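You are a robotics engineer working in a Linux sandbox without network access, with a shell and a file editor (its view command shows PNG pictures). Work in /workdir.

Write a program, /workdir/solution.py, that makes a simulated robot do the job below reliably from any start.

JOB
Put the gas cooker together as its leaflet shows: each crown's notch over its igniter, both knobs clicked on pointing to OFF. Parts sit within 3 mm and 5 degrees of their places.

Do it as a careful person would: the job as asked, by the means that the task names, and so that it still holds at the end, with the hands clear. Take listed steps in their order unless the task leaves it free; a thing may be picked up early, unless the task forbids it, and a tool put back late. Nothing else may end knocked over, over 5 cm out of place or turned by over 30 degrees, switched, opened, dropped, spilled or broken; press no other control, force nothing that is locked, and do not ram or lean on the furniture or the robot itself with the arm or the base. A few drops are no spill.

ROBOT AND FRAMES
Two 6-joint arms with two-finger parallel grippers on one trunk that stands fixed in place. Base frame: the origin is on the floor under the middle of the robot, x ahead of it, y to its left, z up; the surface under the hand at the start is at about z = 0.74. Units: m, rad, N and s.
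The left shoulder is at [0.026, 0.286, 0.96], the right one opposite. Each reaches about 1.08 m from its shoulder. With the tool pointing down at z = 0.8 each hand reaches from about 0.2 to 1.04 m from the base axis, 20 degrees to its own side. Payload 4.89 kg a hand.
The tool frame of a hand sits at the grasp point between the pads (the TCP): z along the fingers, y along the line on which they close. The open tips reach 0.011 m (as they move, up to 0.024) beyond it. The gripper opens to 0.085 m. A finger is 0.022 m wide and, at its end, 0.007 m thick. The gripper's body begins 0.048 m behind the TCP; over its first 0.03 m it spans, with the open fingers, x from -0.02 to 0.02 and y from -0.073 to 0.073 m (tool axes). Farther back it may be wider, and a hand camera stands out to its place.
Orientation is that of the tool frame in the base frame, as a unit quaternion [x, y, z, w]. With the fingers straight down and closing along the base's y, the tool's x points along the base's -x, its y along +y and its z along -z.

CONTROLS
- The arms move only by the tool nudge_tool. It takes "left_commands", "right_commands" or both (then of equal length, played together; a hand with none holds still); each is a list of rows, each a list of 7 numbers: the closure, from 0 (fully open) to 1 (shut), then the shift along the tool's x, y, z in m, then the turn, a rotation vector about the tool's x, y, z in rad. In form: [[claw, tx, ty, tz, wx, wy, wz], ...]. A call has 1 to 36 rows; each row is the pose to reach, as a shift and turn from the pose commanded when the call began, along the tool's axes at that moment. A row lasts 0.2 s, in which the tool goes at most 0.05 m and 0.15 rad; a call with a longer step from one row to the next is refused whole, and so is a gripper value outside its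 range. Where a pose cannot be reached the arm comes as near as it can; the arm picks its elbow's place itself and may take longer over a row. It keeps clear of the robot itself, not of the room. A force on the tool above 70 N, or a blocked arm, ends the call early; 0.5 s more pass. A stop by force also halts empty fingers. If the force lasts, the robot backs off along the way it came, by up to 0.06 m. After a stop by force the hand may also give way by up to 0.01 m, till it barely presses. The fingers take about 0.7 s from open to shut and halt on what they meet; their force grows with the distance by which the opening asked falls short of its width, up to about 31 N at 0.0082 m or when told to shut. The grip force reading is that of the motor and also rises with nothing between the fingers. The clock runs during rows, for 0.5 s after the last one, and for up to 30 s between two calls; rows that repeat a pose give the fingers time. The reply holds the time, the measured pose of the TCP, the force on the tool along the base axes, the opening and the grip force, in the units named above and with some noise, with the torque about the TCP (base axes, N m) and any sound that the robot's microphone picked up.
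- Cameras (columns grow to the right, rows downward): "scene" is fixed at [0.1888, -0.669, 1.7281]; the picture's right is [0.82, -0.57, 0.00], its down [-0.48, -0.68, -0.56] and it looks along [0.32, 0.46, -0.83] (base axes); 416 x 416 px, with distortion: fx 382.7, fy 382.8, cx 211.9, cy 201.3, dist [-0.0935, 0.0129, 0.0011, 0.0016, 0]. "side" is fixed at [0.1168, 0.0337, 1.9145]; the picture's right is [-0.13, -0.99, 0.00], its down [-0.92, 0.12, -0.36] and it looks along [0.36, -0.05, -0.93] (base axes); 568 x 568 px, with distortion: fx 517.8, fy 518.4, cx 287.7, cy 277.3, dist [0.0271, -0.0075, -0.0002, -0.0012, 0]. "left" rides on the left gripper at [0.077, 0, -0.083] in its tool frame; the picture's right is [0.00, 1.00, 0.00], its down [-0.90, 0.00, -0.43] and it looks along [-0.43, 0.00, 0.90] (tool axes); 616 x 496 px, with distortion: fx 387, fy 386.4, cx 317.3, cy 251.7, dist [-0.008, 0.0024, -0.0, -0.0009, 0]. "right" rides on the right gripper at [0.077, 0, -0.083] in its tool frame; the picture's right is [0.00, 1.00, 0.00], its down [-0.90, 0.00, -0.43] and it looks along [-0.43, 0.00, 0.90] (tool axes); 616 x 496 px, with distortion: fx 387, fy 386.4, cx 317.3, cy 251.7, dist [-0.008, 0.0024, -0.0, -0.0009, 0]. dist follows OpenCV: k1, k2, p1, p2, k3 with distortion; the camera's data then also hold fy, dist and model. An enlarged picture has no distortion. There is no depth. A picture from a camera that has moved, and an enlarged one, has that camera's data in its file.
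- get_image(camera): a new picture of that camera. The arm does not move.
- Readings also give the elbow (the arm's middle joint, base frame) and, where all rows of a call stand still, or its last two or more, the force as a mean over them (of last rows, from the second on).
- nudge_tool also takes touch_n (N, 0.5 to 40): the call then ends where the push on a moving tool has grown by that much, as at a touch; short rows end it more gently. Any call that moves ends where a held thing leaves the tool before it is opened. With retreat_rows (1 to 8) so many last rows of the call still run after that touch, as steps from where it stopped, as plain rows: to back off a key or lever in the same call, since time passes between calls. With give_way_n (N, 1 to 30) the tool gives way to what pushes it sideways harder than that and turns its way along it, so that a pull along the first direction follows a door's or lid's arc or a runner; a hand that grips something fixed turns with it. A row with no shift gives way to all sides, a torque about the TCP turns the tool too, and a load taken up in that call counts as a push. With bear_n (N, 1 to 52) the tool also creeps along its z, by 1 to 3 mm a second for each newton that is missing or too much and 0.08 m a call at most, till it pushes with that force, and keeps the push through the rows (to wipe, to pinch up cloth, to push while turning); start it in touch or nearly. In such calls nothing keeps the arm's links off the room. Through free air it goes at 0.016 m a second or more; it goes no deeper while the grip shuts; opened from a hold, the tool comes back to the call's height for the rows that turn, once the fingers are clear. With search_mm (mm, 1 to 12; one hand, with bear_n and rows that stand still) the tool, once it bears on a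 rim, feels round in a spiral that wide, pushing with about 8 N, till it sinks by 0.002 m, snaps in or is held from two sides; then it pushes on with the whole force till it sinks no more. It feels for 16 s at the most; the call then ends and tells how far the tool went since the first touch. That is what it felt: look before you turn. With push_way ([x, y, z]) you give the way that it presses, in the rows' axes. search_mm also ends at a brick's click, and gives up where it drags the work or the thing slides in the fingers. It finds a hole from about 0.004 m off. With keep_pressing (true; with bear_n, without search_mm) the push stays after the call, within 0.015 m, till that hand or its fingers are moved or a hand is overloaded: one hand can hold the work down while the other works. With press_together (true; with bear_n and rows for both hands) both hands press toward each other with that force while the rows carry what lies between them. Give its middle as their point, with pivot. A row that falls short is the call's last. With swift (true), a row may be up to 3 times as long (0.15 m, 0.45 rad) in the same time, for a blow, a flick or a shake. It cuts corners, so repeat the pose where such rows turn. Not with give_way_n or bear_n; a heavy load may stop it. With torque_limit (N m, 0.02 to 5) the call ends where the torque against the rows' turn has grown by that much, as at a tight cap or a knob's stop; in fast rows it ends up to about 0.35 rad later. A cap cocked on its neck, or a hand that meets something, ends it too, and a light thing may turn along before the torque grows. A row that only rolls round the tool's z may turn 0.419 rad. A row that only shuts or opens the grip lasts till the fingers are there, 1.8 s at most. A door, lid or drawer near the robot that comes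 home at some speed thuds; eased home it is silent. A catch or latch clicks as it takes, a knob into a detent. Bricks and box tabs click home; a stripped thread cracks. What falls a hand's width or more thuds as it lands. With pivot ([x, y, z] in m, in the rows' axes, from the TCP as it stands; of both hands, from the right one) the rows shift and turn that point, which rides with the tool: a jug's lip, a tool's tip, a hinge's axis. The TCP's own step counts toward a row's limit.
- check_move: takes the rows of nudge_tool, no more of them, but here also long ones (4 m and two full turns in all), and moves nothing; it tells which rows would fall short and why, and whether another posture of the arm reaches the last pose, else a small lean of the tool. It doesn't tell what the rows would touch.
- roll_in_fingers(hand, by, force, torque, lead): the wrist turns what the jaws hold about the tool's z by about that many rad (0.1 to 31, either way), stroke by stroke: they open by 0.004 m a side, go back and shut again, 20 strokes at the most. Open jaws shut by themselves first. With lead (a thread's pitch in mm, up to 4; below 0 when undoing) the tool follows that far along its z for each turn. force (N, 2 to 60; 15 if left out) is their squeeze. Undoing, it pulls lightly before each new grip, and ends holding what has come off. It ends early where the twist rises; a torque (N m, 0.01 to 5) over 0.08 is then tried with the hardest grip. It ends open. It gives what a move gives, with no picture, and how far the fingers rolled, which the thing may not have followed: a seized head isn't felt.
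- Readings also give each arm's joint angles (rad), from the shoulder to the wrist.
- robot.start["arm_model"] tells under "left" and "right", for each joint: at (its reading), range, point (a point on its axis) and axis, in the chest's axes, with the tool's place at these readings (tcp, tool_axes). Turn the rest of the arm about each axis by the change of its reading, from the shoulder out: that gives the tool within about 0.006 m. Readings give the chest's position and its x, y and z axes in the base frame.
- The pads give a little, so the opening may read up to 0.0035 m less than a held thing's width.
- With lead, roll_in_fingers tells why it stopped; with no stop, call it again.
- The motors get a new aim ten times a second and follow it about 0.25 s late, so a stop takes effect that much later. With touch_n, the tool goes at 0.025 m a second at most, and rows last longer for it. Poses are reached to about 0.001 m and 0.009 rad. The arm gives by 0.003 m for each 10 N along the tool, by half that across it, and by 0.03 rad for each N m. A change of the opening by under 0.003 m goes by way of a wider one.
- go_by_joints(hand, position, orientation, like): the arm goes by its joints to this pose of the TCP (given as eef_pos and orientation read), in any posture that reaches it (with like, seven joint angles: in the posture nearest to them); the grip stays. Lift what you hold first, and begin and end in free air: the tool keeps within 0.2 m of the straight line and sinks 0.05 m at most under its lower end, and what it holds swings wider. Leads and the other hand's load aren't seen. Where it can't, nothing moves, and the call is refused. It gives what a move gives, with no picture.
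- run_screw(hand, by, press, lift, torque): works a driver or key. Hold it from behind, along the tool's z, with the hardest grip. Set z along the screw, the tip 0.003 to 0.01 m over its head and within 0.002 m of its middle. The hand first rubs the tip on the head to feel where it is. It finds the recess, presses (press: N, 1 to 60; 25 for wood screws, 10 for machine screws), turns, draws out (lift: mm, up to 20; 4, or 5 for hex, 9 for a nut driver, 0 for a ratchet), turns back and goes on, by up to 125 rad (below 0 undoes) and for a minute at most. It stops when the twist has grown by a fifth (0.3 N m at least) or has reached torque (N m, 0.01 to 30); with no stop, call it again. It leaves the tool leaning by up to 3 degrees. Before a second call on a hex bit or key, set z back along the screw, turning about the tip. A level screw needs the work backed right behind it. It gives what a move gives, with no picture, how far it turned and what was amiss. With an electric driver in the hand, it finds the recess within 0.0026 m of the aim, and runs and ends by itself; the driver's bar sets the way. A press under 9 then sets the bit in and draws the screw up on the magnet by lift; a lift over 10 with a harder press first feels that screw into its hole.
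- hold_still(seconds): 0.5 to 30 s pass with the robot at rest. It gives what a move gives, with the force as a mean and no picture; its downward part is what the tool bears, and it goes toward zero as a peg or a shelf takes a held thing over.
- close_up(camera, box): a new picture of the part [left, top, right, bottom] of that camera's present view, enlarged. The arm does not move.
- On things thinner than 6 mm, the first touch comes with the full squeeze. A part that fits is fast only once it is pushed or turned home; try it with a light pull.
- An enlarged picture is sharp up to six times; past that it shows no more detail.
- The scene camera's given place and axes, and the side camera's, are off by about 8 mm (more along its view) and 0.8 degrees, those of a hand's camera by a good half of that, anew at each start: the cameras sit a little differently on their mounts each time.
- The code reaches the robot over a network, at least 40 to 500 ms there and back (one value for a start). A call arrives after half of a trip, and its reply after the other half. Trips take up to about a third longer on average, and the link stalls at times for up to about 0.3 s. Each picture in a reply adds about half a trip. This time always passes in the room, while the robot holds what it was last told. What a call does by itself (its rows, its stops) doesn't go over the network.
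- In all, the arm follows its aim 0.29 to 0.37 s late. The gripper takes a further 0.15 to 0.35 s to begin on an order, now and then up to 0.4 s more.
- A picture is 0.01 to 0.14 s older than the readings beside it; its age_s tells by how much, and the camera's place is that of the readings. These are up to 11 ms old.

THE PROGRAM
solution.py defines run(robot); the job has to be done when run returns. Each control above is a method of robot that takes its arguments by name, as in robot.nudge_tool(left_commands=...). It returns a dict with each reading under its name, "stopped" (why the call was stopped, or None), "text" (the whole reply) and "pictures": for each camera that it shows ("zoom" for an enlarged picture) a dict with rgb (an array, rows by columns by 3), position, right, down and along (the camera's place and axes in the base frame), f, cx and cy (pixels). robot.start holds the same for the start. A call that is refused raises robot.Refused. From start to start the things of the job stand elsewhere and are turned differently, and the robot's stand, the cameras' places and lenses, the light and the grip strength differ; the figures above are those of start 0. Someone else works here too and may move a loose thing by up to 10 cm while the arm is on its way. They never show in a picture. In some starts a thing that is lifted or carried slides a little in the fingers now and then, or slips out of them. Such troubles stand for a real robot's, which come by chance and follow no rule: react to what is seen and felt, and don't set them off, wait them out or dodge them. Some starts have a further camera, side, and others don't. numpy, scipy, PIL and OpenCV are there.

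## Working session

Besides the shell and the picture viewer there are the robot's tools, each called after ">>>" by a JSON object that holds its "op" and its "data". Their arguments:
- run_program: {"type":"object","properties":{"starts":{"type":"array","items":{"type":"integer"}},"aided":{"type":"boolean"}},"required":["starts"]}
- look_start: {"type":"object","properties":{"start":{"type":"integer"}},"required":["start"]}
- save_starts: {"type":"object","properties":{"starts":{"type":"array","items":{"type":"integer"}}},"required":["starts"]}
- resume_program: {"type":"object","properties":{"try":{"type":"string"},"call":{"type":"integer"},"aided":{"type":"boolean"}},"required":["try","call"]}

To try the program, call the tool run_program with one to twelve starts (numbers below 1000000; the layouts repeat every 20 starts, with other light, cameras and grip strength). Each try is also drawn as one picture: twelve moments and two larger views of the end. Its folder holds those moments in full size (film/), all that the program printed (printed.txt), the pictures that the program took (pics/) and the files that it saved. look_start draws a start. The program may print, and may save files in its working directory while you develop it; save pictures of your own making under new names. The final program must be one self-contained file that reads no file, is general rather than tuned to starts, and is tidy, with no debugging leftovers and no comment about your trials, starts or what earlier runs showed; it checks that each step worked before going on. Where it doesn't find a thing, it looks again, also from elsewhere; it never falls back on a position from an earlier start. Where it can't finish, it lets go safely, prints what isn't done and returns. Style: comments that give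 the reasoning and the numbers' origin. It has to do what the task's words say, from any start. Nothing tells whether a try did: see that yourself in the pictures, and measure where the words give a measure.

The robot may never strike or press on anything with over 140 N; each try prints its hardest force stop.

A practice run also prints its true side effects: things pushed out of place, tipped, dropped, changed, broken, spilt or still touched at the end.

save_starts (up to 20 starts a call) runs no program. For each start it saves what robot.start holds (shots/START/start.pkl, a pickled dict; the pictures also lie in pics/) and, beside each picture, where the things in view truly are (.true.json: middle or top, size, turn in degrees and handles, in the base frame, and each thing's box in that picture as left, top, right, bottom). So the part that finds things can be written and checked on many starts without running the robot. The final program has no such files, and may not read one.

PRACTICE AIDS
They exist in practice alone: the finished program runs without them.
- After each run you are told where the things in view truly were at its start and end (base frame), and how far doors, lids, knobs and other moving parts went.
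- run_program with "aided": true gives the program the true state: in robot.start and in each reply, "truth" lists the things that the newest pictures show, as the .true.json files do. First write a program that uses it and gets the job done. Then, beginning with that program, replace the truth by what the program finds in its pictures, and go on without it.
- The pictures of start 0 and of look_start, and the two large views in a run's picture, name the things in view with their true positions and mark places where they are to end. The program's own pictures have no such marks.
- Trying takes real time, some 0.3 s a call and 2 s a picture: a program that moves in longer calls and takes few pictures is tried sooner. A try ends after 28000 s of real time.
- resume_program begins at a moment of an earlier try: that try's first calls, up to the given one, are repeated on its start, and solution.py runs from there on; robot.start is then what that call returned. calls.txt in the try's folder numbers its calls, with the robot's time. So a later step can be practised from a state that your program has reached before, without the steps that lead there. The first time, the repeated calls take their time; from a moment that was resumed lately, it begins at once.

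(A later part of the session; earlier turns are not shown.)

View /workdir/v/p1.png

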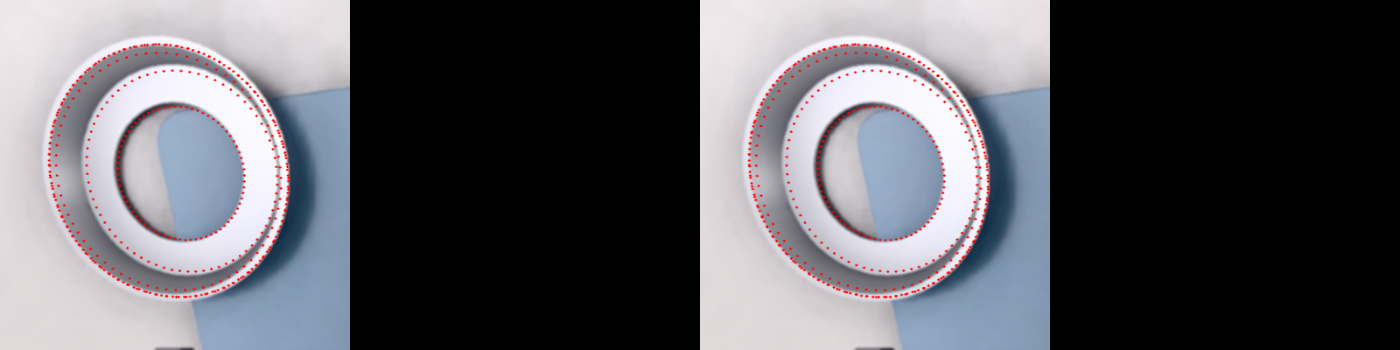

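```bash
cd /workdir && ls && wc -l src/* && cat mk.sh && cat src/a_geometry.py src/b_shapes.py
```

```text
__pycache__
ba.py
ba2.py
built.py
cal007.pkl
cases.py
data.py
dbg.py
dev_scatter.py
devtail.py
ex1.py
ex2.py
ex3.py
ex4.py
ex5.py
he0.npy
lg.sh
lib0.py
meas.py
mk.sh
mont.py
pics
runs
shelf.py
shots
solution.py
src
start0
t1.py
t10.py
t11.py
t2.py
t3.py
t4.py
t5.py
t6.py
t7.py
t8.py
t9.py
truthlib.py
tumble_dev.py
v
  105 src/a_geometry.py
  151 src/b_shapes.py
  254 src/c_view.py
  186 src/d_find.py
  134 src/e_hand.py
  126 src/f_plan.py
  331 src/g_job.py
 1287 total
#!/bin/bash
cd /workdir; cat src/*.py devtail.py "$@" > solution.py; python3 -m py_compile solution.py && wc -l solution.py
import functools
import itertools

import cv2
import numpy as np
from scipy import ndimage, optimize
from scipy.spatial.transform import Rotation

MM = 0.001
DEG = np.pi / 180
X, Y, Z = np.eye(3)
TABLE = 0.74  # the stated height of the work surface; only a first guess, till the cooker is measured


# ---------------------------------------------------------------------------
# Poses (4 x 4 matrices) and point sets
# ---------------------------------------------------------------------------

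def frame(axes=None, origin=(0, 0, 0)):
    pose = np.eye(4)
    if axes is not None:
        pose[:3, :3] = axes
    pose[:3, 3] = origin
    return pose


def shift(vector):
    return frame(None, vector)


def turn(rotation_vector):
    return frame(cv2.Rodrigues(np.asarray(rotation_vector, float))[0])


def turned(pose, rotation_vector, about=None):
    """The pose turned about a point (its own origin if none is given), in base axes."""
    about = pose[:3, 3] if about is None else np.asarray(about)
    return shift(about) @ turn(rotation_vector) @ shift(-about) @ pose


def inverse(pose):
    return frame(pose[:3, :3].T, -pose[:3, :3].T @ pose[:3, 3])


def apply(pose, points):
    return np.asarray(points) @ pose[:3, :3].T + pose[:3, 3]


def rotation_vector(axes):
    return Rotation.from_matrix(axes).as_rotvec()


def swing(start, end):
    """The shortest rotation that takes one unit vector to another."""
    axis = np.cross(start, end)
    sine = np.linalg.norm(axis)
    angle = np.arctan2(sine, np.dot(start, end))
    return axis / sine * angle if sine > 1e-9 else X * angle


def norm(vector):
    return np.linalg.norm(vector, axis=-1)


def wrap(angle, period=2 * np.pi):
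    return (angle + period / 2) % period - period / 2


def tilt_of(pose):
    return np.arccos(np.clip(pose[2, 2], -1, 1))


def yaw_of(pose):
    return np.arctan2(pose[1, 0], pose[0, 0])


def heading(angle):
    return np.stack([np.cos(angle), np.sin(angle), np.zeros_like(angle)], axis=-1)


def circle(radius, z, count=48):
    return radius * heading(np.arange(count) * 2 * np.pi / count) + z * Z


def line(start, end, count):
    """Evenly spaced points between two ends given in mm."""
    return np.linspace(start, end, count) * MM


def lathe(*profile, count=48):
    """Corner points of a solid of revolution, from (radius, height) pairs in mm."""
    return np.vstack([circle(r * MM, z * MM, count) for r, z in profile])


def block(xs, ys, zs):
    """Corner points of a box, from its spans in mm."""
    return np.array(list(itertools.product(xs, ys, zs))) * MM


def rod(start, end, radius):
    """Corner points of a round wire with rounded ends, all in mm."""
    start, end = np.array(start) * MM, np.array(end) * MM
    length = norm(end - start) / MM
    ends = [(radius, 0), (0.7 * radius, -0.7 * radius), (radius, length), (0.7 * radius, length + 0.7 * radius)]
    return apply(shift(start) @ turn(swing(Z, (end - start) / norm(end - start))), lathe(*ends, count=16))


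# ---------------------------------------------------------------------------
# The parts, the cooker and the gripper. All sizes (mm) were measured in
# enlarged pictures from a calibrated hand camera. A part's origin lies on its
# axis, level with its lowest point, and its z points up when it is fitted.
# ---------------------------------------------------------------------------

class Shape:
    """What is known of one type of thing.

    hulls: convex pieces; their common outline is looked for with the edge test named by cue.
    sketch: for the rough search, a feature map's name, points that show it and points that do not.
    skeleton: rings and strokes that show whichever way up it lies.
    marks: further edges, as (points, tangents, side they are seen from, cue).
    pointer: points along the notch or stripe, which lies on x, and the step to the ground beside it.
    spigot: the radius and length (mm) of the stub on its underside.
    period: the turn about z after which it looks the same; 0 if it is round.
    """

    def __init__(self, kind, name, width, hulls, cue, sketch, skeleton=(), marks=(), pointer=None, spigot=None, period=0.0):
        self.kind, self.name, self.width, self.hulls, self.cue = kind, name, width * MM, hulls, cue
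        self.feature, self.on, self.off = sketch
        self.skeleton, self.marks, self.pointer, self.spigot, self.period = skeleton, marks, pointer, spigot, period
        self.corners = np.vstack(hulls + ([lathe((spigot[0], 0), count=16)] if spigot else []))
        self.height = self.corners[:, 2].max()
        self.middle = Z * self.height / 2


def ring(radius, z, side=0, cue=None, count=72):
    points = circle(radius * MM, z * MM, count)
    return points, np.cross(Z, points), side, cue


def stroke(start, end, side=0, cue=None, count=8):
    return line(start, end, count), np.tile(np.subtract(end, start) * MM, (count, 1)), side, cue


def fourfold(pieces):
    return [apply(turn(Z * k * np.pi / 2), piece) for k in range(4) for piece in pieces]


def pan_shape(name, burner):
    rim, hole = burner + 26, burner + 1.6
    marks = [ring(rim, 16, 1, 'any'), ring(rim - 3.3, 16, 1, 'any'), ring(rim - 9, 3, 1, 'any'), ring(hole, 3, 1, 'any'),
             ring(rim - 7, 0, -1, 'any'), ring(hole, 0, -1, 'any')]
    sketch = 'edge', lathe((rim - 1, 16), (rim - 9, 3), (hole, 3)), lathe((rim + 8, 16), (hole + 8, 3), (hole - 8, 3))
    return Shape('pan', name + ' drip pan', 2 * rim, [lathe((rim - 7, 0), (rim, 16))], 'any', sketch,
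                 [ring(rim, 16, count=24), ring(hole, 1.5, count=16)], marks)


def crown_shape(name, burner):
    hub, bore, half = burner - 8, burner - 16.7, 11.5 * DEG
    marks = [ring(burner, 24, 1, 'any'), ring(hub, 24, 1, 'hub'), ring(hub, 10, -1, 'hub'), ring(bore, 0, -1, 'any', 36)]
    for angle, span in ((half, (hub + 1.5, burner - 1.5)), (-half, (burner - 1.5, hub + 1.5))):
        ends = np.outer(span, heading(angle))
        marks += [stroke(*(ends + 24 * Z), 1, 'brass'), stroke(*(ends + 10 * Z), -1, 'brass')]
    sketch = 'brass', lathe((burner - 5, 20), (burner - 3, 20)), lathe((burner + 9, 20), (hub - 7, 24))
    pointer = line((hub + 2, 0, 24), (burner - 2, 0, 24), 5), 1.7 * half * burner * MM * Y
    return Shape('crown', name + ' crown', 2 * burner, [lathe((burner, 10), (burner, 24))], 'brass', sketch,
                 [ring(burner, 24, 1, count=20), ring(burner, 10, -1, count=20)], marks, pointer, (burner - 13.3, 10), 2 * np.pi)


def cap_shape(name, burner):
    rim, spigot = burner + 0.5, burner - 17.4
    hulls = [lathe((rim, 8), (rim, 13.5), (0.7 * rim, 15.2), (0.3 * rim, 16)), lathe((spigot - 1, 0), (spigot, 1.5), (spigot, 8))]
    # The glossy side mirrors the ground, so the face's own edge is often the clearer one.
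    marks = [ring(rim, 13.5, 1, 'any'), ring(rim, 8, -1, 'any')]
    sketch = 'dark', lathe((0.4 * rim, 14), (rim - 8, 14), (rim - 4, 14)), lathe((rim + 6, 12), (rim + 9, 12))
    return Shape('cap', name + ' cap', 2 * rim, hulls, 'dark', sketch,
                 [ring(rim, 13.5, 1, count=20), ring(rim, 8, -1, count=20)], marks, spigot=(spigot, 8))


def grid_shape():
    # A quarter of it: a side of the frame, a leg, and the two lengths of a pan support.
    wires = [((68, -68, 30), (68, 68, 30)), ((68, 68, 2), (68, 68, 30)), ((68, 0, 30), (63, 0, 52)), ((63, 0, 52), (28, 0, 52))]
    on = fourfold([line((68, -68, 30), (68, 68, 30), 24), line((63, 0, 52), (28, 0, 52), 3)])
    off = fourfold([line((x, -55, 30), (x, 55, 30), 12) for x in (57, 79)])
    skeleton = [stroke(*ends, count=count) for ends, count in zip(fourfold(wires), (6, 2, 1, 3) * 4)]
    return Shape('grid', 'grid', 142, fourfold([rod(*ends, 2.75) for ends in wires]), 'dark',
                 ('wire', np.vstack(on), np.vstack(off)), skeleton, period=np.pi / 2)


def knob_shape():
    ridge = np.vstack([block((-16.5, 16.5), (-4, 4), (15, 27)), block((-15.5, 15.5), (-5, 5), (15, 27.5))])
    marks = [stroke((3, y, 28), (13.5, y, 28), 1, 'any') for y in (-1.6, 1.6)]
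    sketch = 'dark', lathe((10, 16), (14, 16)), lathe((26, 12), (29, 12))
    pointer = line((4, 0, 28), (13, 0, 28), 7), 3.8 * MM * Y
    return Shape('knob', 'knob', 36, [lathe((18, 0), (18, 15), (17, 16)), ridge], 'dark', sketch,
                 [ring(18, 15, 1, count=20), ring(18, 0, -1, count=20)], marks, pointer, period=2 * np.pi)


BURNER_RADIUS = {'large': 29, 'small': 23}
PANS = {size: pan_shape(size, r) for size, r in BURNER_RADIUS.items()}
CROWNS = {size: crown_shape(size, r) for size, r in BURNER_RADIUS.items()}
CAPS = {size: cap_shape(size, r) for size, r in BURNER_RADIUS.items()}
GRID, KNOB = grid_shape(), knob_shape()

# The cooker's origin lies on its top plate midway between the burners; x points
# from the knobs to the burners (the way to OFF) and y to the large burner.
BURNER_AT = {'large': np.array([0, 92, 0]) * MM, 'small': np.array([0, -92, 0]) * MM}
SPINDLE_OFFSET = np.array([-123, 0, 0]) * MM
PLATE_HEIGHT = 62 * MM
BODY = np.array([(-160, 90), (-188, 188)]) * MM
SOCKETS = np.array([at + corner for at in BURNER_AT.values() for corner in block((-68, 68), (-68, 68), (0,))])
SOCKET = Shape('socket', 'socket', 18, [lathe((9, 0), (9, 7), count=32)], 'dark',
               ('dark', lathe((3, 5), (6, 5), count=8), lathe((18, 5), count=16)))
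COOKER = Shape('cooker', 'cooker', 376, [SOCKET.corners + at for at in SOCKETS], 'dark',
               ('dark', *(np.vstack([points + at for at in SOCKETS]) for points in (SOCKET.on, SOCKET.off))), period=np.pi)

# The tool with its fingers straight down, and the hand camera's stated place (it leans 25.5 degrees toward them).
DOWN = turn(Y * np.pi)
CAMERA_LEAN = np.arcsin(0.4305)
CAMERA_ON_TOOL = shift((0.077, 0, -0.083)) @ turn(-Y * CAMERA_LEAN) @ turn(Z * np.pi / 2)
FULL_OPENING = 85 * MM


def cooker_hulls():
    """The body with its gas inlet, and all that stands on it."""
    hulls = [block(BODY[0] / MM, BODY[1] / MM, (-62, 0)), block((90, 112), (-188, 0), (-62, -25))]
    hulls += COOKER.hulls
    for size, at in BURNER_AT.items():
        radius = BURNER_RADIUS[size]
        hulls += [lathe((radius, 0), (radius, 22)) + at, lathe((2, 22), (2, 34), count=8) + at - (radius - 4.5) * MM * X,
                  lathe((8.5, 0), (4, 17), count=8) + at + SPINDLE_OFFSET]
    return hulls


def finger_reach(opening):
    """How far the tips stand beyond the TCP. The fingers swing on 57.5 mm links,
    which gives the stated 11 mm when open and 24 mm when shut."""
    return (np.sqrt(57.5 ** 2 - (opening / MM / 2 - 5.5) ** 2) - 33) * MM


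def gripper_hulls(opening):
    """Convex pieces round the fingers and their links, in the tool frame."""
    half, tip = opening / MM / 2, finger_reach(opening) / MM
    one = [block((-11, 11), (half, half + 7), (tip - 38, tip)),
           np.vstack([block((-8, 8), (half + 7, half + 13), (tip - 5,)), block((-8, 8), (half + 7, half + 17), (tip - 14, tip - 40))]),
           np.vstack([block((-14, 14), (half + 2, half + 22), (tip - 39, tip - 52)), block((-14, 14), (half + 36,), (tip - 50, tip - 60))]),
           np.vstack([block((-20, 20), (half + 2, half + 20), (tip - 46,)), block((-20, 20), (5, 70), (-85,))])]
    return one + [piece * [1, -1, 1] for piece in one]


@functools.lru_cache(64)
def hand_points(opening):
    """Points all over the gripper, its camera and its flange, for collision checks."""
    hulls = gripper_hulls(opening) + [block((20, 105), (-30, 30), (-125, -68)), lathe((45, -85), (45, -200), count=6)]
    shares = np.linspace(0, 1, 5)[:, None, None]
    pairs = [np.triu_indices(len(hull), 1) for hull in hulls]
    return np.vstack([(shares * hull[a] + (1 - shares) * hull[b]).reshape(-1, 3) for hull, (a, b) in zip(hulls, pairs)])
```

```bash
cd /workdir && cat src/c_view.py
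```

```text
# ---------------------------------------------------------------------------
# Pictures, and fitting shapes to their edges
# ---------------------------------------------------------------------------

def lightness(rgb):
    """Low only on black things: the blue boards count as light even in shadow."""
    return rgb.max(axis=-1) + 1.5 * np.maximum(rgb[..., 2] - rgb[..., 0], 0)


def brassiness(rgb):
    """About 0.5 on brass, under 0.25 on the cream plate and the table."""
    return np.maximum(np.minimum(rgb[..., 0], rgb[..., 1]) - rgb[..., 2], 0) / (rgb.max(axis=-1) + 12)


# How well the colours just inside and outside an edge suit each type of edge; 1 is certain.
CUES = {'dark': lambda inner, outer: np.log((lightness(outer) + 8) / (lightness(inner) + 8)) / 0.6,
        'brass': lambda inner, outer: (brassiness(inner) - np.maximum(brassiness(outer), 0.1)) / 0.2,
        'hub': lambda inner, outer: (brassiness(outer) - np.maximum(brassiness(inner), 0.1)) / 0.2,
        'any': lambda inner, outer: norm(outer - inner) / (norm(outer + inner) / 2 + 40) / 0.25}


class View:
    """A hand camera's picture, freed of distortion, with the place it was taken from."""

    def __init__(self, picture, tool, mount, opening):
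        self.tool, self.nominal = tool, tool @ CAMERA_ON_TOOL
        self.focal = np.array([picture['f'], picture.get('fy', picture['f'])])
        self.centre = np.array([picture['cx'], picture['cy']])
        self.opening = opening
        rgb = np.asarray(picture['rgb'], np.float32)
        self.size = np.array(rgb.shape[1::-1])
        if 'dist' in picture:
            lens = np.diag([*self.focal, 1.0])
            lens[:2, 2] = self.centre
            maps = cv2.initUndistortRectifyMap(lens, np.asarray(picture['dist'], float), None, lens,
                                               rgb.shape[1::-1], cv2.CV_32FC1)
            rgb = cv2.remap(rgb, *maps, cv2.INTER_LINEAR, borderMode=cv2.BORDER_REPLICATE)
        self.rgb = cv2.GaussianBlur(rgb, (0, 0), 0.6)
        self.features = {}
        self.set_mount(mount)

    def set_mount(self, mount):
        """Take in how the camera truly sits (a pose in its stated frame), and mask the fingers."""
        self.pose = self.nominal @ mount
        self.eye = self.pose[:3, 3]
        self.hidden = np.zeros(self.size[::-1], np.uint8)
        self.cover(self.hidden, [apply(self.tool, piece) for piece in gripper_hulls(self.opening)])
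        self.hidden = cv2.dilate(self.hidden, np.ones((7, 7), np.uint8))
        self.hidden[:3] = self.hidden[-3:] = self.hidden[:, :3] = self.hidden[:, -3:] = 1

    def cover(self, mask, hulls):
        for hull in hulls:
            outline = cv2.convexHull(np.clip(self.project(hull), -2000, 2000).astype(np.float32))
            cv2.fillConvexPoly(mask, np.round(outline * 16).astype(np.int32), 1, shift=4)

    def local(self, points, pose=None):
        pose = self.pose if pose is None else pose
        return (np.asarray(points) - pose[:3, 3]) @ pose[:3, :3]

    def project(self, points, pose=None):
        local = self.local(points, pose)
        return local[..., :2] / np.maximum(local[..., 2:], 0.01) * self.focal + self.centre

    def scale(self, point):
        """Pixels to the metre at a point."""
        return self.focal[0] / max(self.local(point)[2], 0.01)

    def ray(self, pixels):
        flat = (np.asarray(pixels) - self.centre) / self.focal
        return np.concatenate([flat, np.ones_like(flat[..., :1])], axis=-1) @ self.pose[:3, :3].T

    def on_level(self, pixels, z):
        ray = self.ray(pixels)
        return self.eye + ray * (z - self.eye[2]) / np.minimum(ray[..., 2:], -0.05)

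    def lookup(self, mask, pixels):
        at = np.clip(np.round(pixels).astype(int), 0, self.size - 1)
        return mask[at[..., 1], at[..., 0]]

    def sees(self, points):
        return self.lookup(self.hidden, self.project(points)) == 0

    def sample(self, pixels):
        pixels = np.asarray(pixels, np.float32)
        grid = pixels.reshape(-1, pixels.shape[-2], 2)
        colours = cv2.remap(self.rgb, grid, None, cv2.INTER_LINEAR, borderMode=cv2.BORDER_REPLICATE)
        return colours.reshape(*pixels.shape[:-1], 3)

    def colours(self, points):
        return self.sample(self.project(points))

    def feature(self, name):
        """A map, from 0 to 1, of dark patches, dark wires, brass or edges."""
        if name not in self.features:
            if name == 'brass':
                level = (brassiness(self.rgb) - 0.25) / 0.15
            elif name == 'edge':
                soft = np.log(cv2.GaussianBlur(self.rgb, (0, 0), 0.8) + 30)
                level = norm(np.hypot(*np.gradient(soft, axis=(0, 1)))) / 0.06 - 0.3
            else:
                # Dark against its surroundings: closing wipes out what is narrower than a cap, or a wire.
                span = (0.075 if name == 'dark' else 0.012) * self.focal[0] / max(self.eye[2] - TABLE - 0.05, 0.1)
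                light = lightness(self.rgb) + 8
                around = cv2.morphologyEx(light, cv2.MORPH_CLOSE, np.ones((int(span) | 1,) * 2, np.uint8))
                level = np.log(around / light) / 0.6 - 0.3
            self.features[name] = np.clip(level, 0, 1).astype(np.float32)
        return self.features[name]

    def edge_field(self, name, blur):
        """The edges round a feature, smeared by blur (pixels), as the cosine and sine of twice their normal's angle."""
        down, right = np.gradient(np.log(cv2.GaussianBlur(self.rgb, (0, 0), 1.0) + 30), axis=(0, 1))
        field = np.dstack([(right ** 2 - down ** 2).sum(axis=2), (2 * right * down).sum(axis=2)])
        weight = self.feature('edge') * cv2.dilate(self.feature(name), np.ones((5, 5), np.uint8)) * (self.hidden == 0)
        # An edge is about 3 px wide, so this leaves a lone one at about 1 whatever the blur.
        return cv2.GaussianBlur(field * (weight / (norm(field) + 1e-9))[..., None], (0, 0), blur) * max(blur * 2.5 / 3, 1)


def outline_of(view, points, spacing):
    """Evenly spaced points on the outline of a convex piece, and the outward normals in the picture."""
    pixels = view.project(points)
    order = cv2.convexHull(pixels.astype(np.float32), returnPoints=False).ravel()
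    order = np.append(order, order[0])
    steps = np.diff(pixels[order], axis=0)
    lengths = norm(steps) + 1e-9
    ends = np.cumsum(lengths)
    along = np.linspace(0, ends[-1], int(np.clip(ends[-1] / spacing, 12, 200)), endpoint=False)
    edge = np.searchsorted(ends, along, side='right')
    left = ((ends[edge] - along) / lengths[edge])[:, None]
    normals = steps[edge, ::-1] * [1, -1] / lengths[edge, None]
    return left * points[order[edge]] + (1 - left) * points[order[edge + 1]], normals


def contours(shape, pose, view, blocked=None):
    """The edges a thing would show: a list of (cue, points, normals), and the share of them in sight."""
    hulls = [apply(pose, hull) for hull in shape.hulls]
    covered = np.zeros_like(view.hidden)
    if len(hulls) > 1:
        view.cover(covered, hulls)
    points, normals = map(np.vstack, zip(*(outline_of(view, hull, 4.0) for hull in hulls)))
    free = view.lookup(covered, view.project(points) + 2.5 * normals) == 0
    edges = [(shape.cue, points[free], normals[free])]
    eye = apply(inverse(pose), view.eye)
    for points, tangents, side, cue in shape.marks:
        z = points[0, 2]
        if side * (eye[2] - z) < 0.2 * norm(eye):
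            continue
        if cue == 'brass' and np.cross(tangents[0], Z) @ eye > 0.1 * norm(tangents[0]) * norm(eye):
            continue    # this wall of the notch is in sight, and as yellow as the face beside it
        if shape.kind == 'pan' and 0 < z < shape.height:
            # The floor shows only where the line of sight passes inside the rim.
            at_rim = points + (eye - points) * (shape.height - z) / (eye[2] - z)
            inside = norm(at_rim[:, :2]) < shape.width / 2 - 4 * MM
            points, tangents = points[inside], tangents[inside]
        along = view.project(apply(pose, points + 0.01 * tangents)) - view.project(apply(pose, points))
        edges.append((cue, apply(pose, points), -side * along[:, ::-1] * [1, -1] / (norm(along)[:, None] + 1e-12)))
    hidden = view.hidden if blocked is None else view.hidden | blocked
    shown = []
    for cue, points, normals in edges:
        keep = view.lookup(hidden, view.project(points)) == 0
        if keep.any():
            shown.append((cue, points[keep], normals[keep]))
    return shown, sum(len(e[1]) for e in shown) / max(sum(len(e[1]) for e in edges), 1)


def match_edges(view, cue, points, normals, reach):
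    """Look along each normal for the best edge within reach (pixels); give its offset and quality."""
    steps = np.arange(-np.ceil(reach) - 2, np.ceil(reach) + 2.1, 0.5)
    profile = view.sample(view.project(points)[:, None] + steps[None, :, None] * normals[:, None])
    # Blur mixes light, not picture values: undo the gamma, or dark things come out too small.
    light = (profile / 255) ** 2
    slope = norm(light[:, 2:] - light[:, :-2])
    before, peak, after = slope[:, 2:-4], slope[:, 3:-3], slope[:, 4:-2]
    quality = np.clip(CUES[cue](profile[:, :-8], profile[:, 8:]), 0, None)
    # A true edge holds much of the contrast in its steepest pixel; a soft shadow or grain does not.
    quality *= (peak >= before) & (peak > after) & (peak > 0.22 * norm(light[:, 8:] - light[:, :-8]))
    steps = steps[4:-4]
    merit = np.tanh(0.7 * quality) * np.sqrt(norm(profile[:, 5:-3] - profile[:, 3:-5])) / (1 + (steps / reach) ** 2)
    best = np.arange(len(points)), merit.argmax(axis=1)
    bend = np.minimum(before[best] - 2 * peak[best] + after[best], -1e-9)
    return steps[best[1]] + 0.25 * np.clip((before[best] - after[best]) / bend, -1, 1), np.minimum(quality[best], 1)


def gather(shape, pose, view, reach, blocked=None):
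    """All edge matches of a thing in a view: points, normals, offsets, qualities; and the share in sight."""
    edges, share = contours(shape, pose, view, blocked)
    if not edges:
        return None, 0.0
    reach = np.clip(reach * view.scale(pose[:3, 3]), 1.5, 40)
    rows = [(points, normals, *match_edges(view, cue, points, normals, reach)) for cue, points, normals in edges]
    return [np.concatenate(column) for column in zip(*rows)], share


def spread(shifts, turns, axes=np.eye(3)):
    """How far a thing may plausibly lie from a guess (mm and degrees along three axes), as a weight matrix."""
    both = np.kron(np.eye(2), axes)
    return both @ np.diag(np.concatenate([np.multiply(shifts, MM), np.multiply(turns, DEG)]) ** -2.0) @ both.T


FIXED = 1e-3
FREE = spread((50, 50, 50), (60, 60, 60))
LEVEL = spread((50, 50, 50), (FIXED, FIXED, 60))
NEAR = spread((4, 4, 4), (6, 6, 12))
SIDEWAYS = spread((1000, 1000, 1), (FIXED, FIXED, FIXED))


def fit(shape, pose, views, reaches, prior=FREE, blocked=None):
    """Move a thing till its edges lie on the pictures' edges.

    reaches: how far (mm) to look for edges in each round.
    prior: the spread of the given pose.
    blocked: for each view, a mask of what other things hide.
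    """
    moved = np.zeros(6)
    for reach in reaches:
        centre = apply(pose, shape.middle)
        rows, offsets, qualities, widths = [], [], [], []
        for view, mask in zip(views, blocked or [None] * len(views)):
            found, _ = gather(shape, pose, view, reach * MM, mask)
            if found is None:
                continue
            points, normals, offset, quality = found
            local = view.local(points)
            across = normals * view.focal / local[:, 2:]
            pull = np.column_stack([across, -(across * local[:, :2]).sum(axis=1) / local[:, 2]]) @ view.pose[:3, :3].T
            rows.append(np.hstack([pull, np.cross(points - centre, pull)]))
            offsets.append(offset)
            qualities.append(quality)
            widths.append(np.full(len(offset), max(0.3 * reach * MM * view.scale(centre), 0.5)))
        if not rows:
            break
        rows, offsets, qualities, widths = map(np.concatenate, (rows, offsets, qualities, widths))
        # A round thing's turn about its own axis cannot be seen, so it is held still.
        damping = np.zeros((6, 6))
        damping[3:, 3:] = np.outer(pose[:3, 2], pose[:3, 2]) * (0 if shape.period else 1e8)
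        damping += np.diag([1e3] * 3 + [3.0] * 3)
        step = np.zeros(6)
        for slack in (3, 1.5, 1, 1):
            weights = qualities / (1 + ((offsets - rows @ step) / (slack * widths)) ** 2) ** 2 / (4 * widths ** 2)
            weighted = rows.T * weights
            step = np.linalg.solve(weighted @ rows + prior + damping, weighted @ offsets - prior @ moved)
        pose = shift(step[:3]) @ turned(pose, step[3:], centre)
        moved += step
    return pose


def agreement(shape, pose, view, blocked=None):
    """The share (0 to 1) of a thing's edges in sight that the picture bears out, and the share in sight."""
    found, share = gather(shape, pose, view, 0.8 * MM, blocked)
    if found is None:
        return 0.0, 0.0
    slack = max(0.4 * MM * view.scale(pose[:3, 3]), 1.0)
    return float(np.mean(found[3] * np.exp(-0.5 * (found[2] / slack) ** 2))), share
```

```bash
cd /workdir && cat src/d_find.py
```

```text
# ---------------------------------------------------------------------------
# Finding things
# ---------------------------------------------------------------------------

def sweep(shape, views, level, count):
    """The likeliest places of a thing standing upright at a level: a list of (score, pose)."""
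    cell = 2 * MM if shape.width < 0.2 else 4 * MM
    height = level + np.median(shape.on[:, 2])
    corners = np.vstack([view.eye + np.clip(view.on_level(view.size * [(0, 0), (0, 1), (1, 0), (1, 1)], height) - view.eye, -0.4, 0.4)
                         for view in views])
    xs, ys = (np.arange(corners[:, k].min(), corners[:, k].max(), cell) for k in (0, 1))
    ground = xs[None, :, None] * X + ys[:, None, None] * Y + height * Z
    total = sights = np.zeros(ground.shape[:2], np.float32)
    for view in views:
        pixels = view.project(ground).astype(np.float32)
        soft = cv2.GaussianBlur(view.feature(shape.feature), (0, 0), 0.7 * cell * view.focal[0] / max(view.eye[2] - height, 0.1))
        seen = view.lookup(view.hidden, pixels) == 0
        total, sights = total + cv2.remap(soft, pixels, None, cv2.INTER_LINEAR) * seen, sights + seen
    plan = total / np.maximum(sights, 1)
    # Turning steps that move the outermost point by about 6 mm.
    turns = [0.0] if shape.period in (0, 2 * np.pi) else np.arange(0, shape.period, 12 * MM / shape.width)
    half = int(norm(shape.off[:, :2]).max() / cell) + 2
    scores = []
    for angle in turns:
        kernel = np.zeros((2 * half + 1,) * 2, np.float32)
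        for points, sign in ((shape.on, 1), (shape.off, -1)):
            at = np.round(apply(turn(Z * angle), points) / cell).astype(int) + half
            np.add.at(kernel, (at[:, 1], at[:, 0]), sign / len(points))
        scores.append(cv2.filter2D(plan, -1, kernel, borderType=cv2.BORDER_CONSTANT))
    best, which = np.max(scores, axis=0), np.argmax(scores, axis=0)
    found = []
    for _ in range(count):
        row, column = np.unravel_index(best.argmax(), best.shape)
        found.append((best[row, column], shift([*ground[row, column, :2], level]) @ turn(Z * turns[which[row, column]])))
        cv2.circle(best, (int(column), int(row)), int(0.3 * shape.width / cell), -1, -1)
    return found


def point_the_way(shape, pose, views):
    """Turn a crown or knob so that x runs along its notch or stripe; also give how clearly that shows."""
    points, aside = shape.pointer
    if pose[2, 2] < 0 and shape.kind == 'crown':
        points = points - 14 * MM * Z
    angles = np.arange(0, 2 * np.pi, 3 * DEG)
    turns = Rotation.from_rotvec(angles[:, None] * Z).as_matrix()
    total, count = np.zeros(len(angles)), np.zeros(len(angles))
    for view in views:
        values, seen = [], True
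        for offset in (0, -1, 1):
            places = apply(pose, np.einsum('aij,pj->api', turns, points + offset * aside))
            colours = view.colours(places)
            # The stripe is lighter than the ridge beside it; the notch is less yellow than the ring.
            signal = lightness(colours) if shape.kind == 'knob' else 1 / (4 + brassiness(colours) * lightness(colours))
            values.append(np.log(signal + 8 * (shape.kind == 'knob')))
            seen = seen & view.sees(places)
        contrast = np.clip(values[0] - np.maximum(values[1], values[2]), -1, 1.5)
        total += (contrast * seen).mean(axis=1)
        count += seen.mean(axis=1)
    clarity = ndimage.gaussian_filter1d(total / np.maximum(count, 0.7), 1.5, mode='wrap')
    return pose @ turn(Z * angles[clarity.argmax()]), clarity.max()


def support(shape, pose, views, blocked=None):
    """How well the views together bear a pose out (0 to 1), and how many whole sights of it that rests on."""
    found = np.array([agreement(shape, pose, view, mask) for view, mask in zip(views, blocked or [None] * len(views))])
    return (found[:, 0] @ found[:, 1]) / max(found[:, 1].sum(), 0.3), found[:, 1].sum()


def settle(shape, pose, views, reach=6, prior=FREE, blocked=None):
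    """Fit a thing from a guess within about reach (mm); give its support and pose."""
    reaches = [r for r in (9, 6, 4, 3, 2) if r <= reach]
    pose = fit(shape, pose, views, reaches, prior, blocked)
    if shape.pointer:
        pointed, clarity = point_the_way(shape, pose, views)
        if clarity > 0.25 and (reach > 3 or pointed[:3, 0] @ pose[:3, 0] < np.cos(10 * DEG)):
            pose = pointed
    pose = fit(shape, pose, views, (2, 1.5, 1, 0.7, 0.7), prior, blocked)
    return support(shape, pose, views, blocked)[0], pose


def examine(shape, guess, views, blocked=None):
    """Fit a thing found by the rough search, both level and tipped; give its support and pose."""
    level = settle(shape, guess, views, 6, LEVEL, blocked)
    trials = [settle(shape, level[1], views, 4, FREE, blocked)]
    if 0.25 < max(level[0], trials[0][0]) < 0.6 and shape.width < 0.07:
        centre = apply(level[1], shape.middle)
        trials += [settle(shape, turned(level[1], axis * 28 * DEG, centre), views, 4, FREE, blocked)
                   for axis in heading(np.arange(5) * 72 * DEG)]
    tipped = max(trials, key=lambda trial: trial[0])
    # A shadow's edge can pass for a small tilt, so a tilt has to be clearly the better account.
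    return tipped if tipped[0] > level[0] + (0.1 if shape.kind == 'cap' else 0.03) else level


def sight_sockets(cooker, view, reach, blocked=None):
    """The sockets that show clearly: their middles on the cooker, and in the picture."""
    points, pixels = [], []
    for at in SOCKETS:
        pose = cooker @ shift(at)
        if not view.sees(apply(pose, SOCKET.middle)):
            continue
        pose = fit(SOCKET, pose, [view], [r for r in (9, 6, 4, 2, 1, 1) if r <= reach], SIDEWAYS, [blocked])
        match, share = agreement(SOCKET, pose, view, blocked)
        if match > 0.55 and share > 0.75:
            points.append(at + SOCKET.middle)
            pixels.append(view.project(apply(pose, SOCKET.middle)))
    return np.reshape(points, (-1, 3)), np.reshape(pixels, (-1, 2))


def calibrate(cooker, views):
    """Find a hand camera's true mount together with the cooker's pose, from the sockets seen in several views.

    Gives the mount, the cooker's pose and the mean miss in pixels (None if too few sockets show).
    """
    def unpack(values):
        return shift(values[:3]) @ turn(values[3:6]), shift(values[6:9]) @ turned(cooker, Z * values[9])

    def misses(values):
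        mount, pose = unpack(values)
        rows = [view.project(apply(pose, points), view.nominal @ mount) - pixels
                for view, (points, pixels) in zip(views, sights)]
        # The mount is stated to be off by about 5 mm and half a degree; a miss is about 0.3 px.
        return np.concatenate([np.concatenate(rows).ravel(), 0.3 * values[:3] / 0.005, 0.3 * values[3:6] / 0.01])

    values = np.zeros(10)
    for reach in (9, 4, 2):
        sights = [sight_sockets(unpack(values)[1], view, reach) for view in views]
        if sum(len(points) >= 3 for points, _ in sights) < 3:
            return np.eye(4), cooker, None
        values = optimize.least_squares(misses, values, loss='soft_l1', f_scale=0.5, x_scale=0.01).x
        for view in views:
            view.set_mount(unpack(values)[0])
    return *unpack(values), np.abs(misses(values)[:-6]).mean()


def face_cooker(cooker, views):
    """The sockets look the same after half a turn; the brass spindles tell which side is the front."""
    def brass_on_spindles(pose):
        spindles = apply(pose, [at + SPINDLE_OFFSET + Z * z * MM for at in BURNER_AT.values() for z in (8, 11, 14)])
        return sum((view.lookup(view.feature('brass'), view.project(spindles)) * view.sees(spindles)).sum() for view in views)
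    return max((cooker, cooker @ turn(Z * np.pi)), key=brass_on_spindles)


def over_cooker(cooker, points, margin=0.0):
    x, y, _ = apply(inverse(cooker), points).T
    return (x > BODY[0][0] - margin) & (x < BODY[0][1] + margin) & (np.abs(y) < BODY[1][1] + margin)


def candidates(shape, views, cooker, near=None, within=np.inf):
    """Places where a part may lie, on the table or on the cooker: a list of (belief, pose), best first."""
    table = cooker[2, 3] - PLATE_HEIGHT
    seeds = []
    for view in views:
        for level, on_top in ((table + 5 * MM, False), (cooker[2, 3] + 8 * MM, True)):
            seeds += [seed for seed in sweep(shape, [view], level, 6) if over_cooker(cooker, seed[1][:3, 3]) == on_top
                      and (near is None or norm(seed[1][:2, 3] - near[:2]) < within)]
    seeds.sort(key=lambda seed: -seed[0])
    tried, found = [], []
    for score, guess in seeds:
        if score < 0.55 * seeds[0][0] or len(tried) >= 12:
            break
        if any(norm(guess[:3, 3] - place) < 0.012 for place in tried):
            continue
        tried.append(guess[:3, 3])
        middle = apply(guess, shape.middle)
        seeing = [view for view in views if view.sees(apply(guess, shape.on)).mean() > 0.5]
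        seeing = sorted(seeing, key=lambda view: norm(view.eye - middle))[:3]
        if seeing:
            pose = examine(shape, guess, seeing)[1]
            found.append((belief(shape, pose, seeing, cooker), pose))
    found.sort(key=lambda candidate: -candidate[0])
    return [(sure, pose) for k, (sure, pose) in enumerate(found)
            if all(norm(pose[:3, 3] - better[:3, 3]) > shape.width / 3 for _, better in found[:k])]


def belief(shape, pose, views, cooker):
    """How sure it is (0 to 1) that this part lies there: by its edges, its pointer and its height."""
    match, sights = support(shape, pose, views)
    if shape.pointer:
        match *= np.clip(0.5 + point_the_way(shape, pose, views)[1], 0.5, 1)
    lowest = apply(pose, shape.corners)[:, 2].min() - cooker[2, 3]
    highest_rest = 0.06 if over_cooker(cooker, pose[:3, 3], shape.width / 2) else 0.02 - PLATE_HEIGHT
    lowest_rest = 0 if over_cooker(cooker, pose[:3, 3], -shape.width / 2) else -PLATE_HEIGHT
    astray = max(lowest - highest_rest, lowest_rest - lowest, 0)
    return match * min(0.6 + 0.25 * sights, 1) * np.exp(-(astray / 0.015) ** 2)
```

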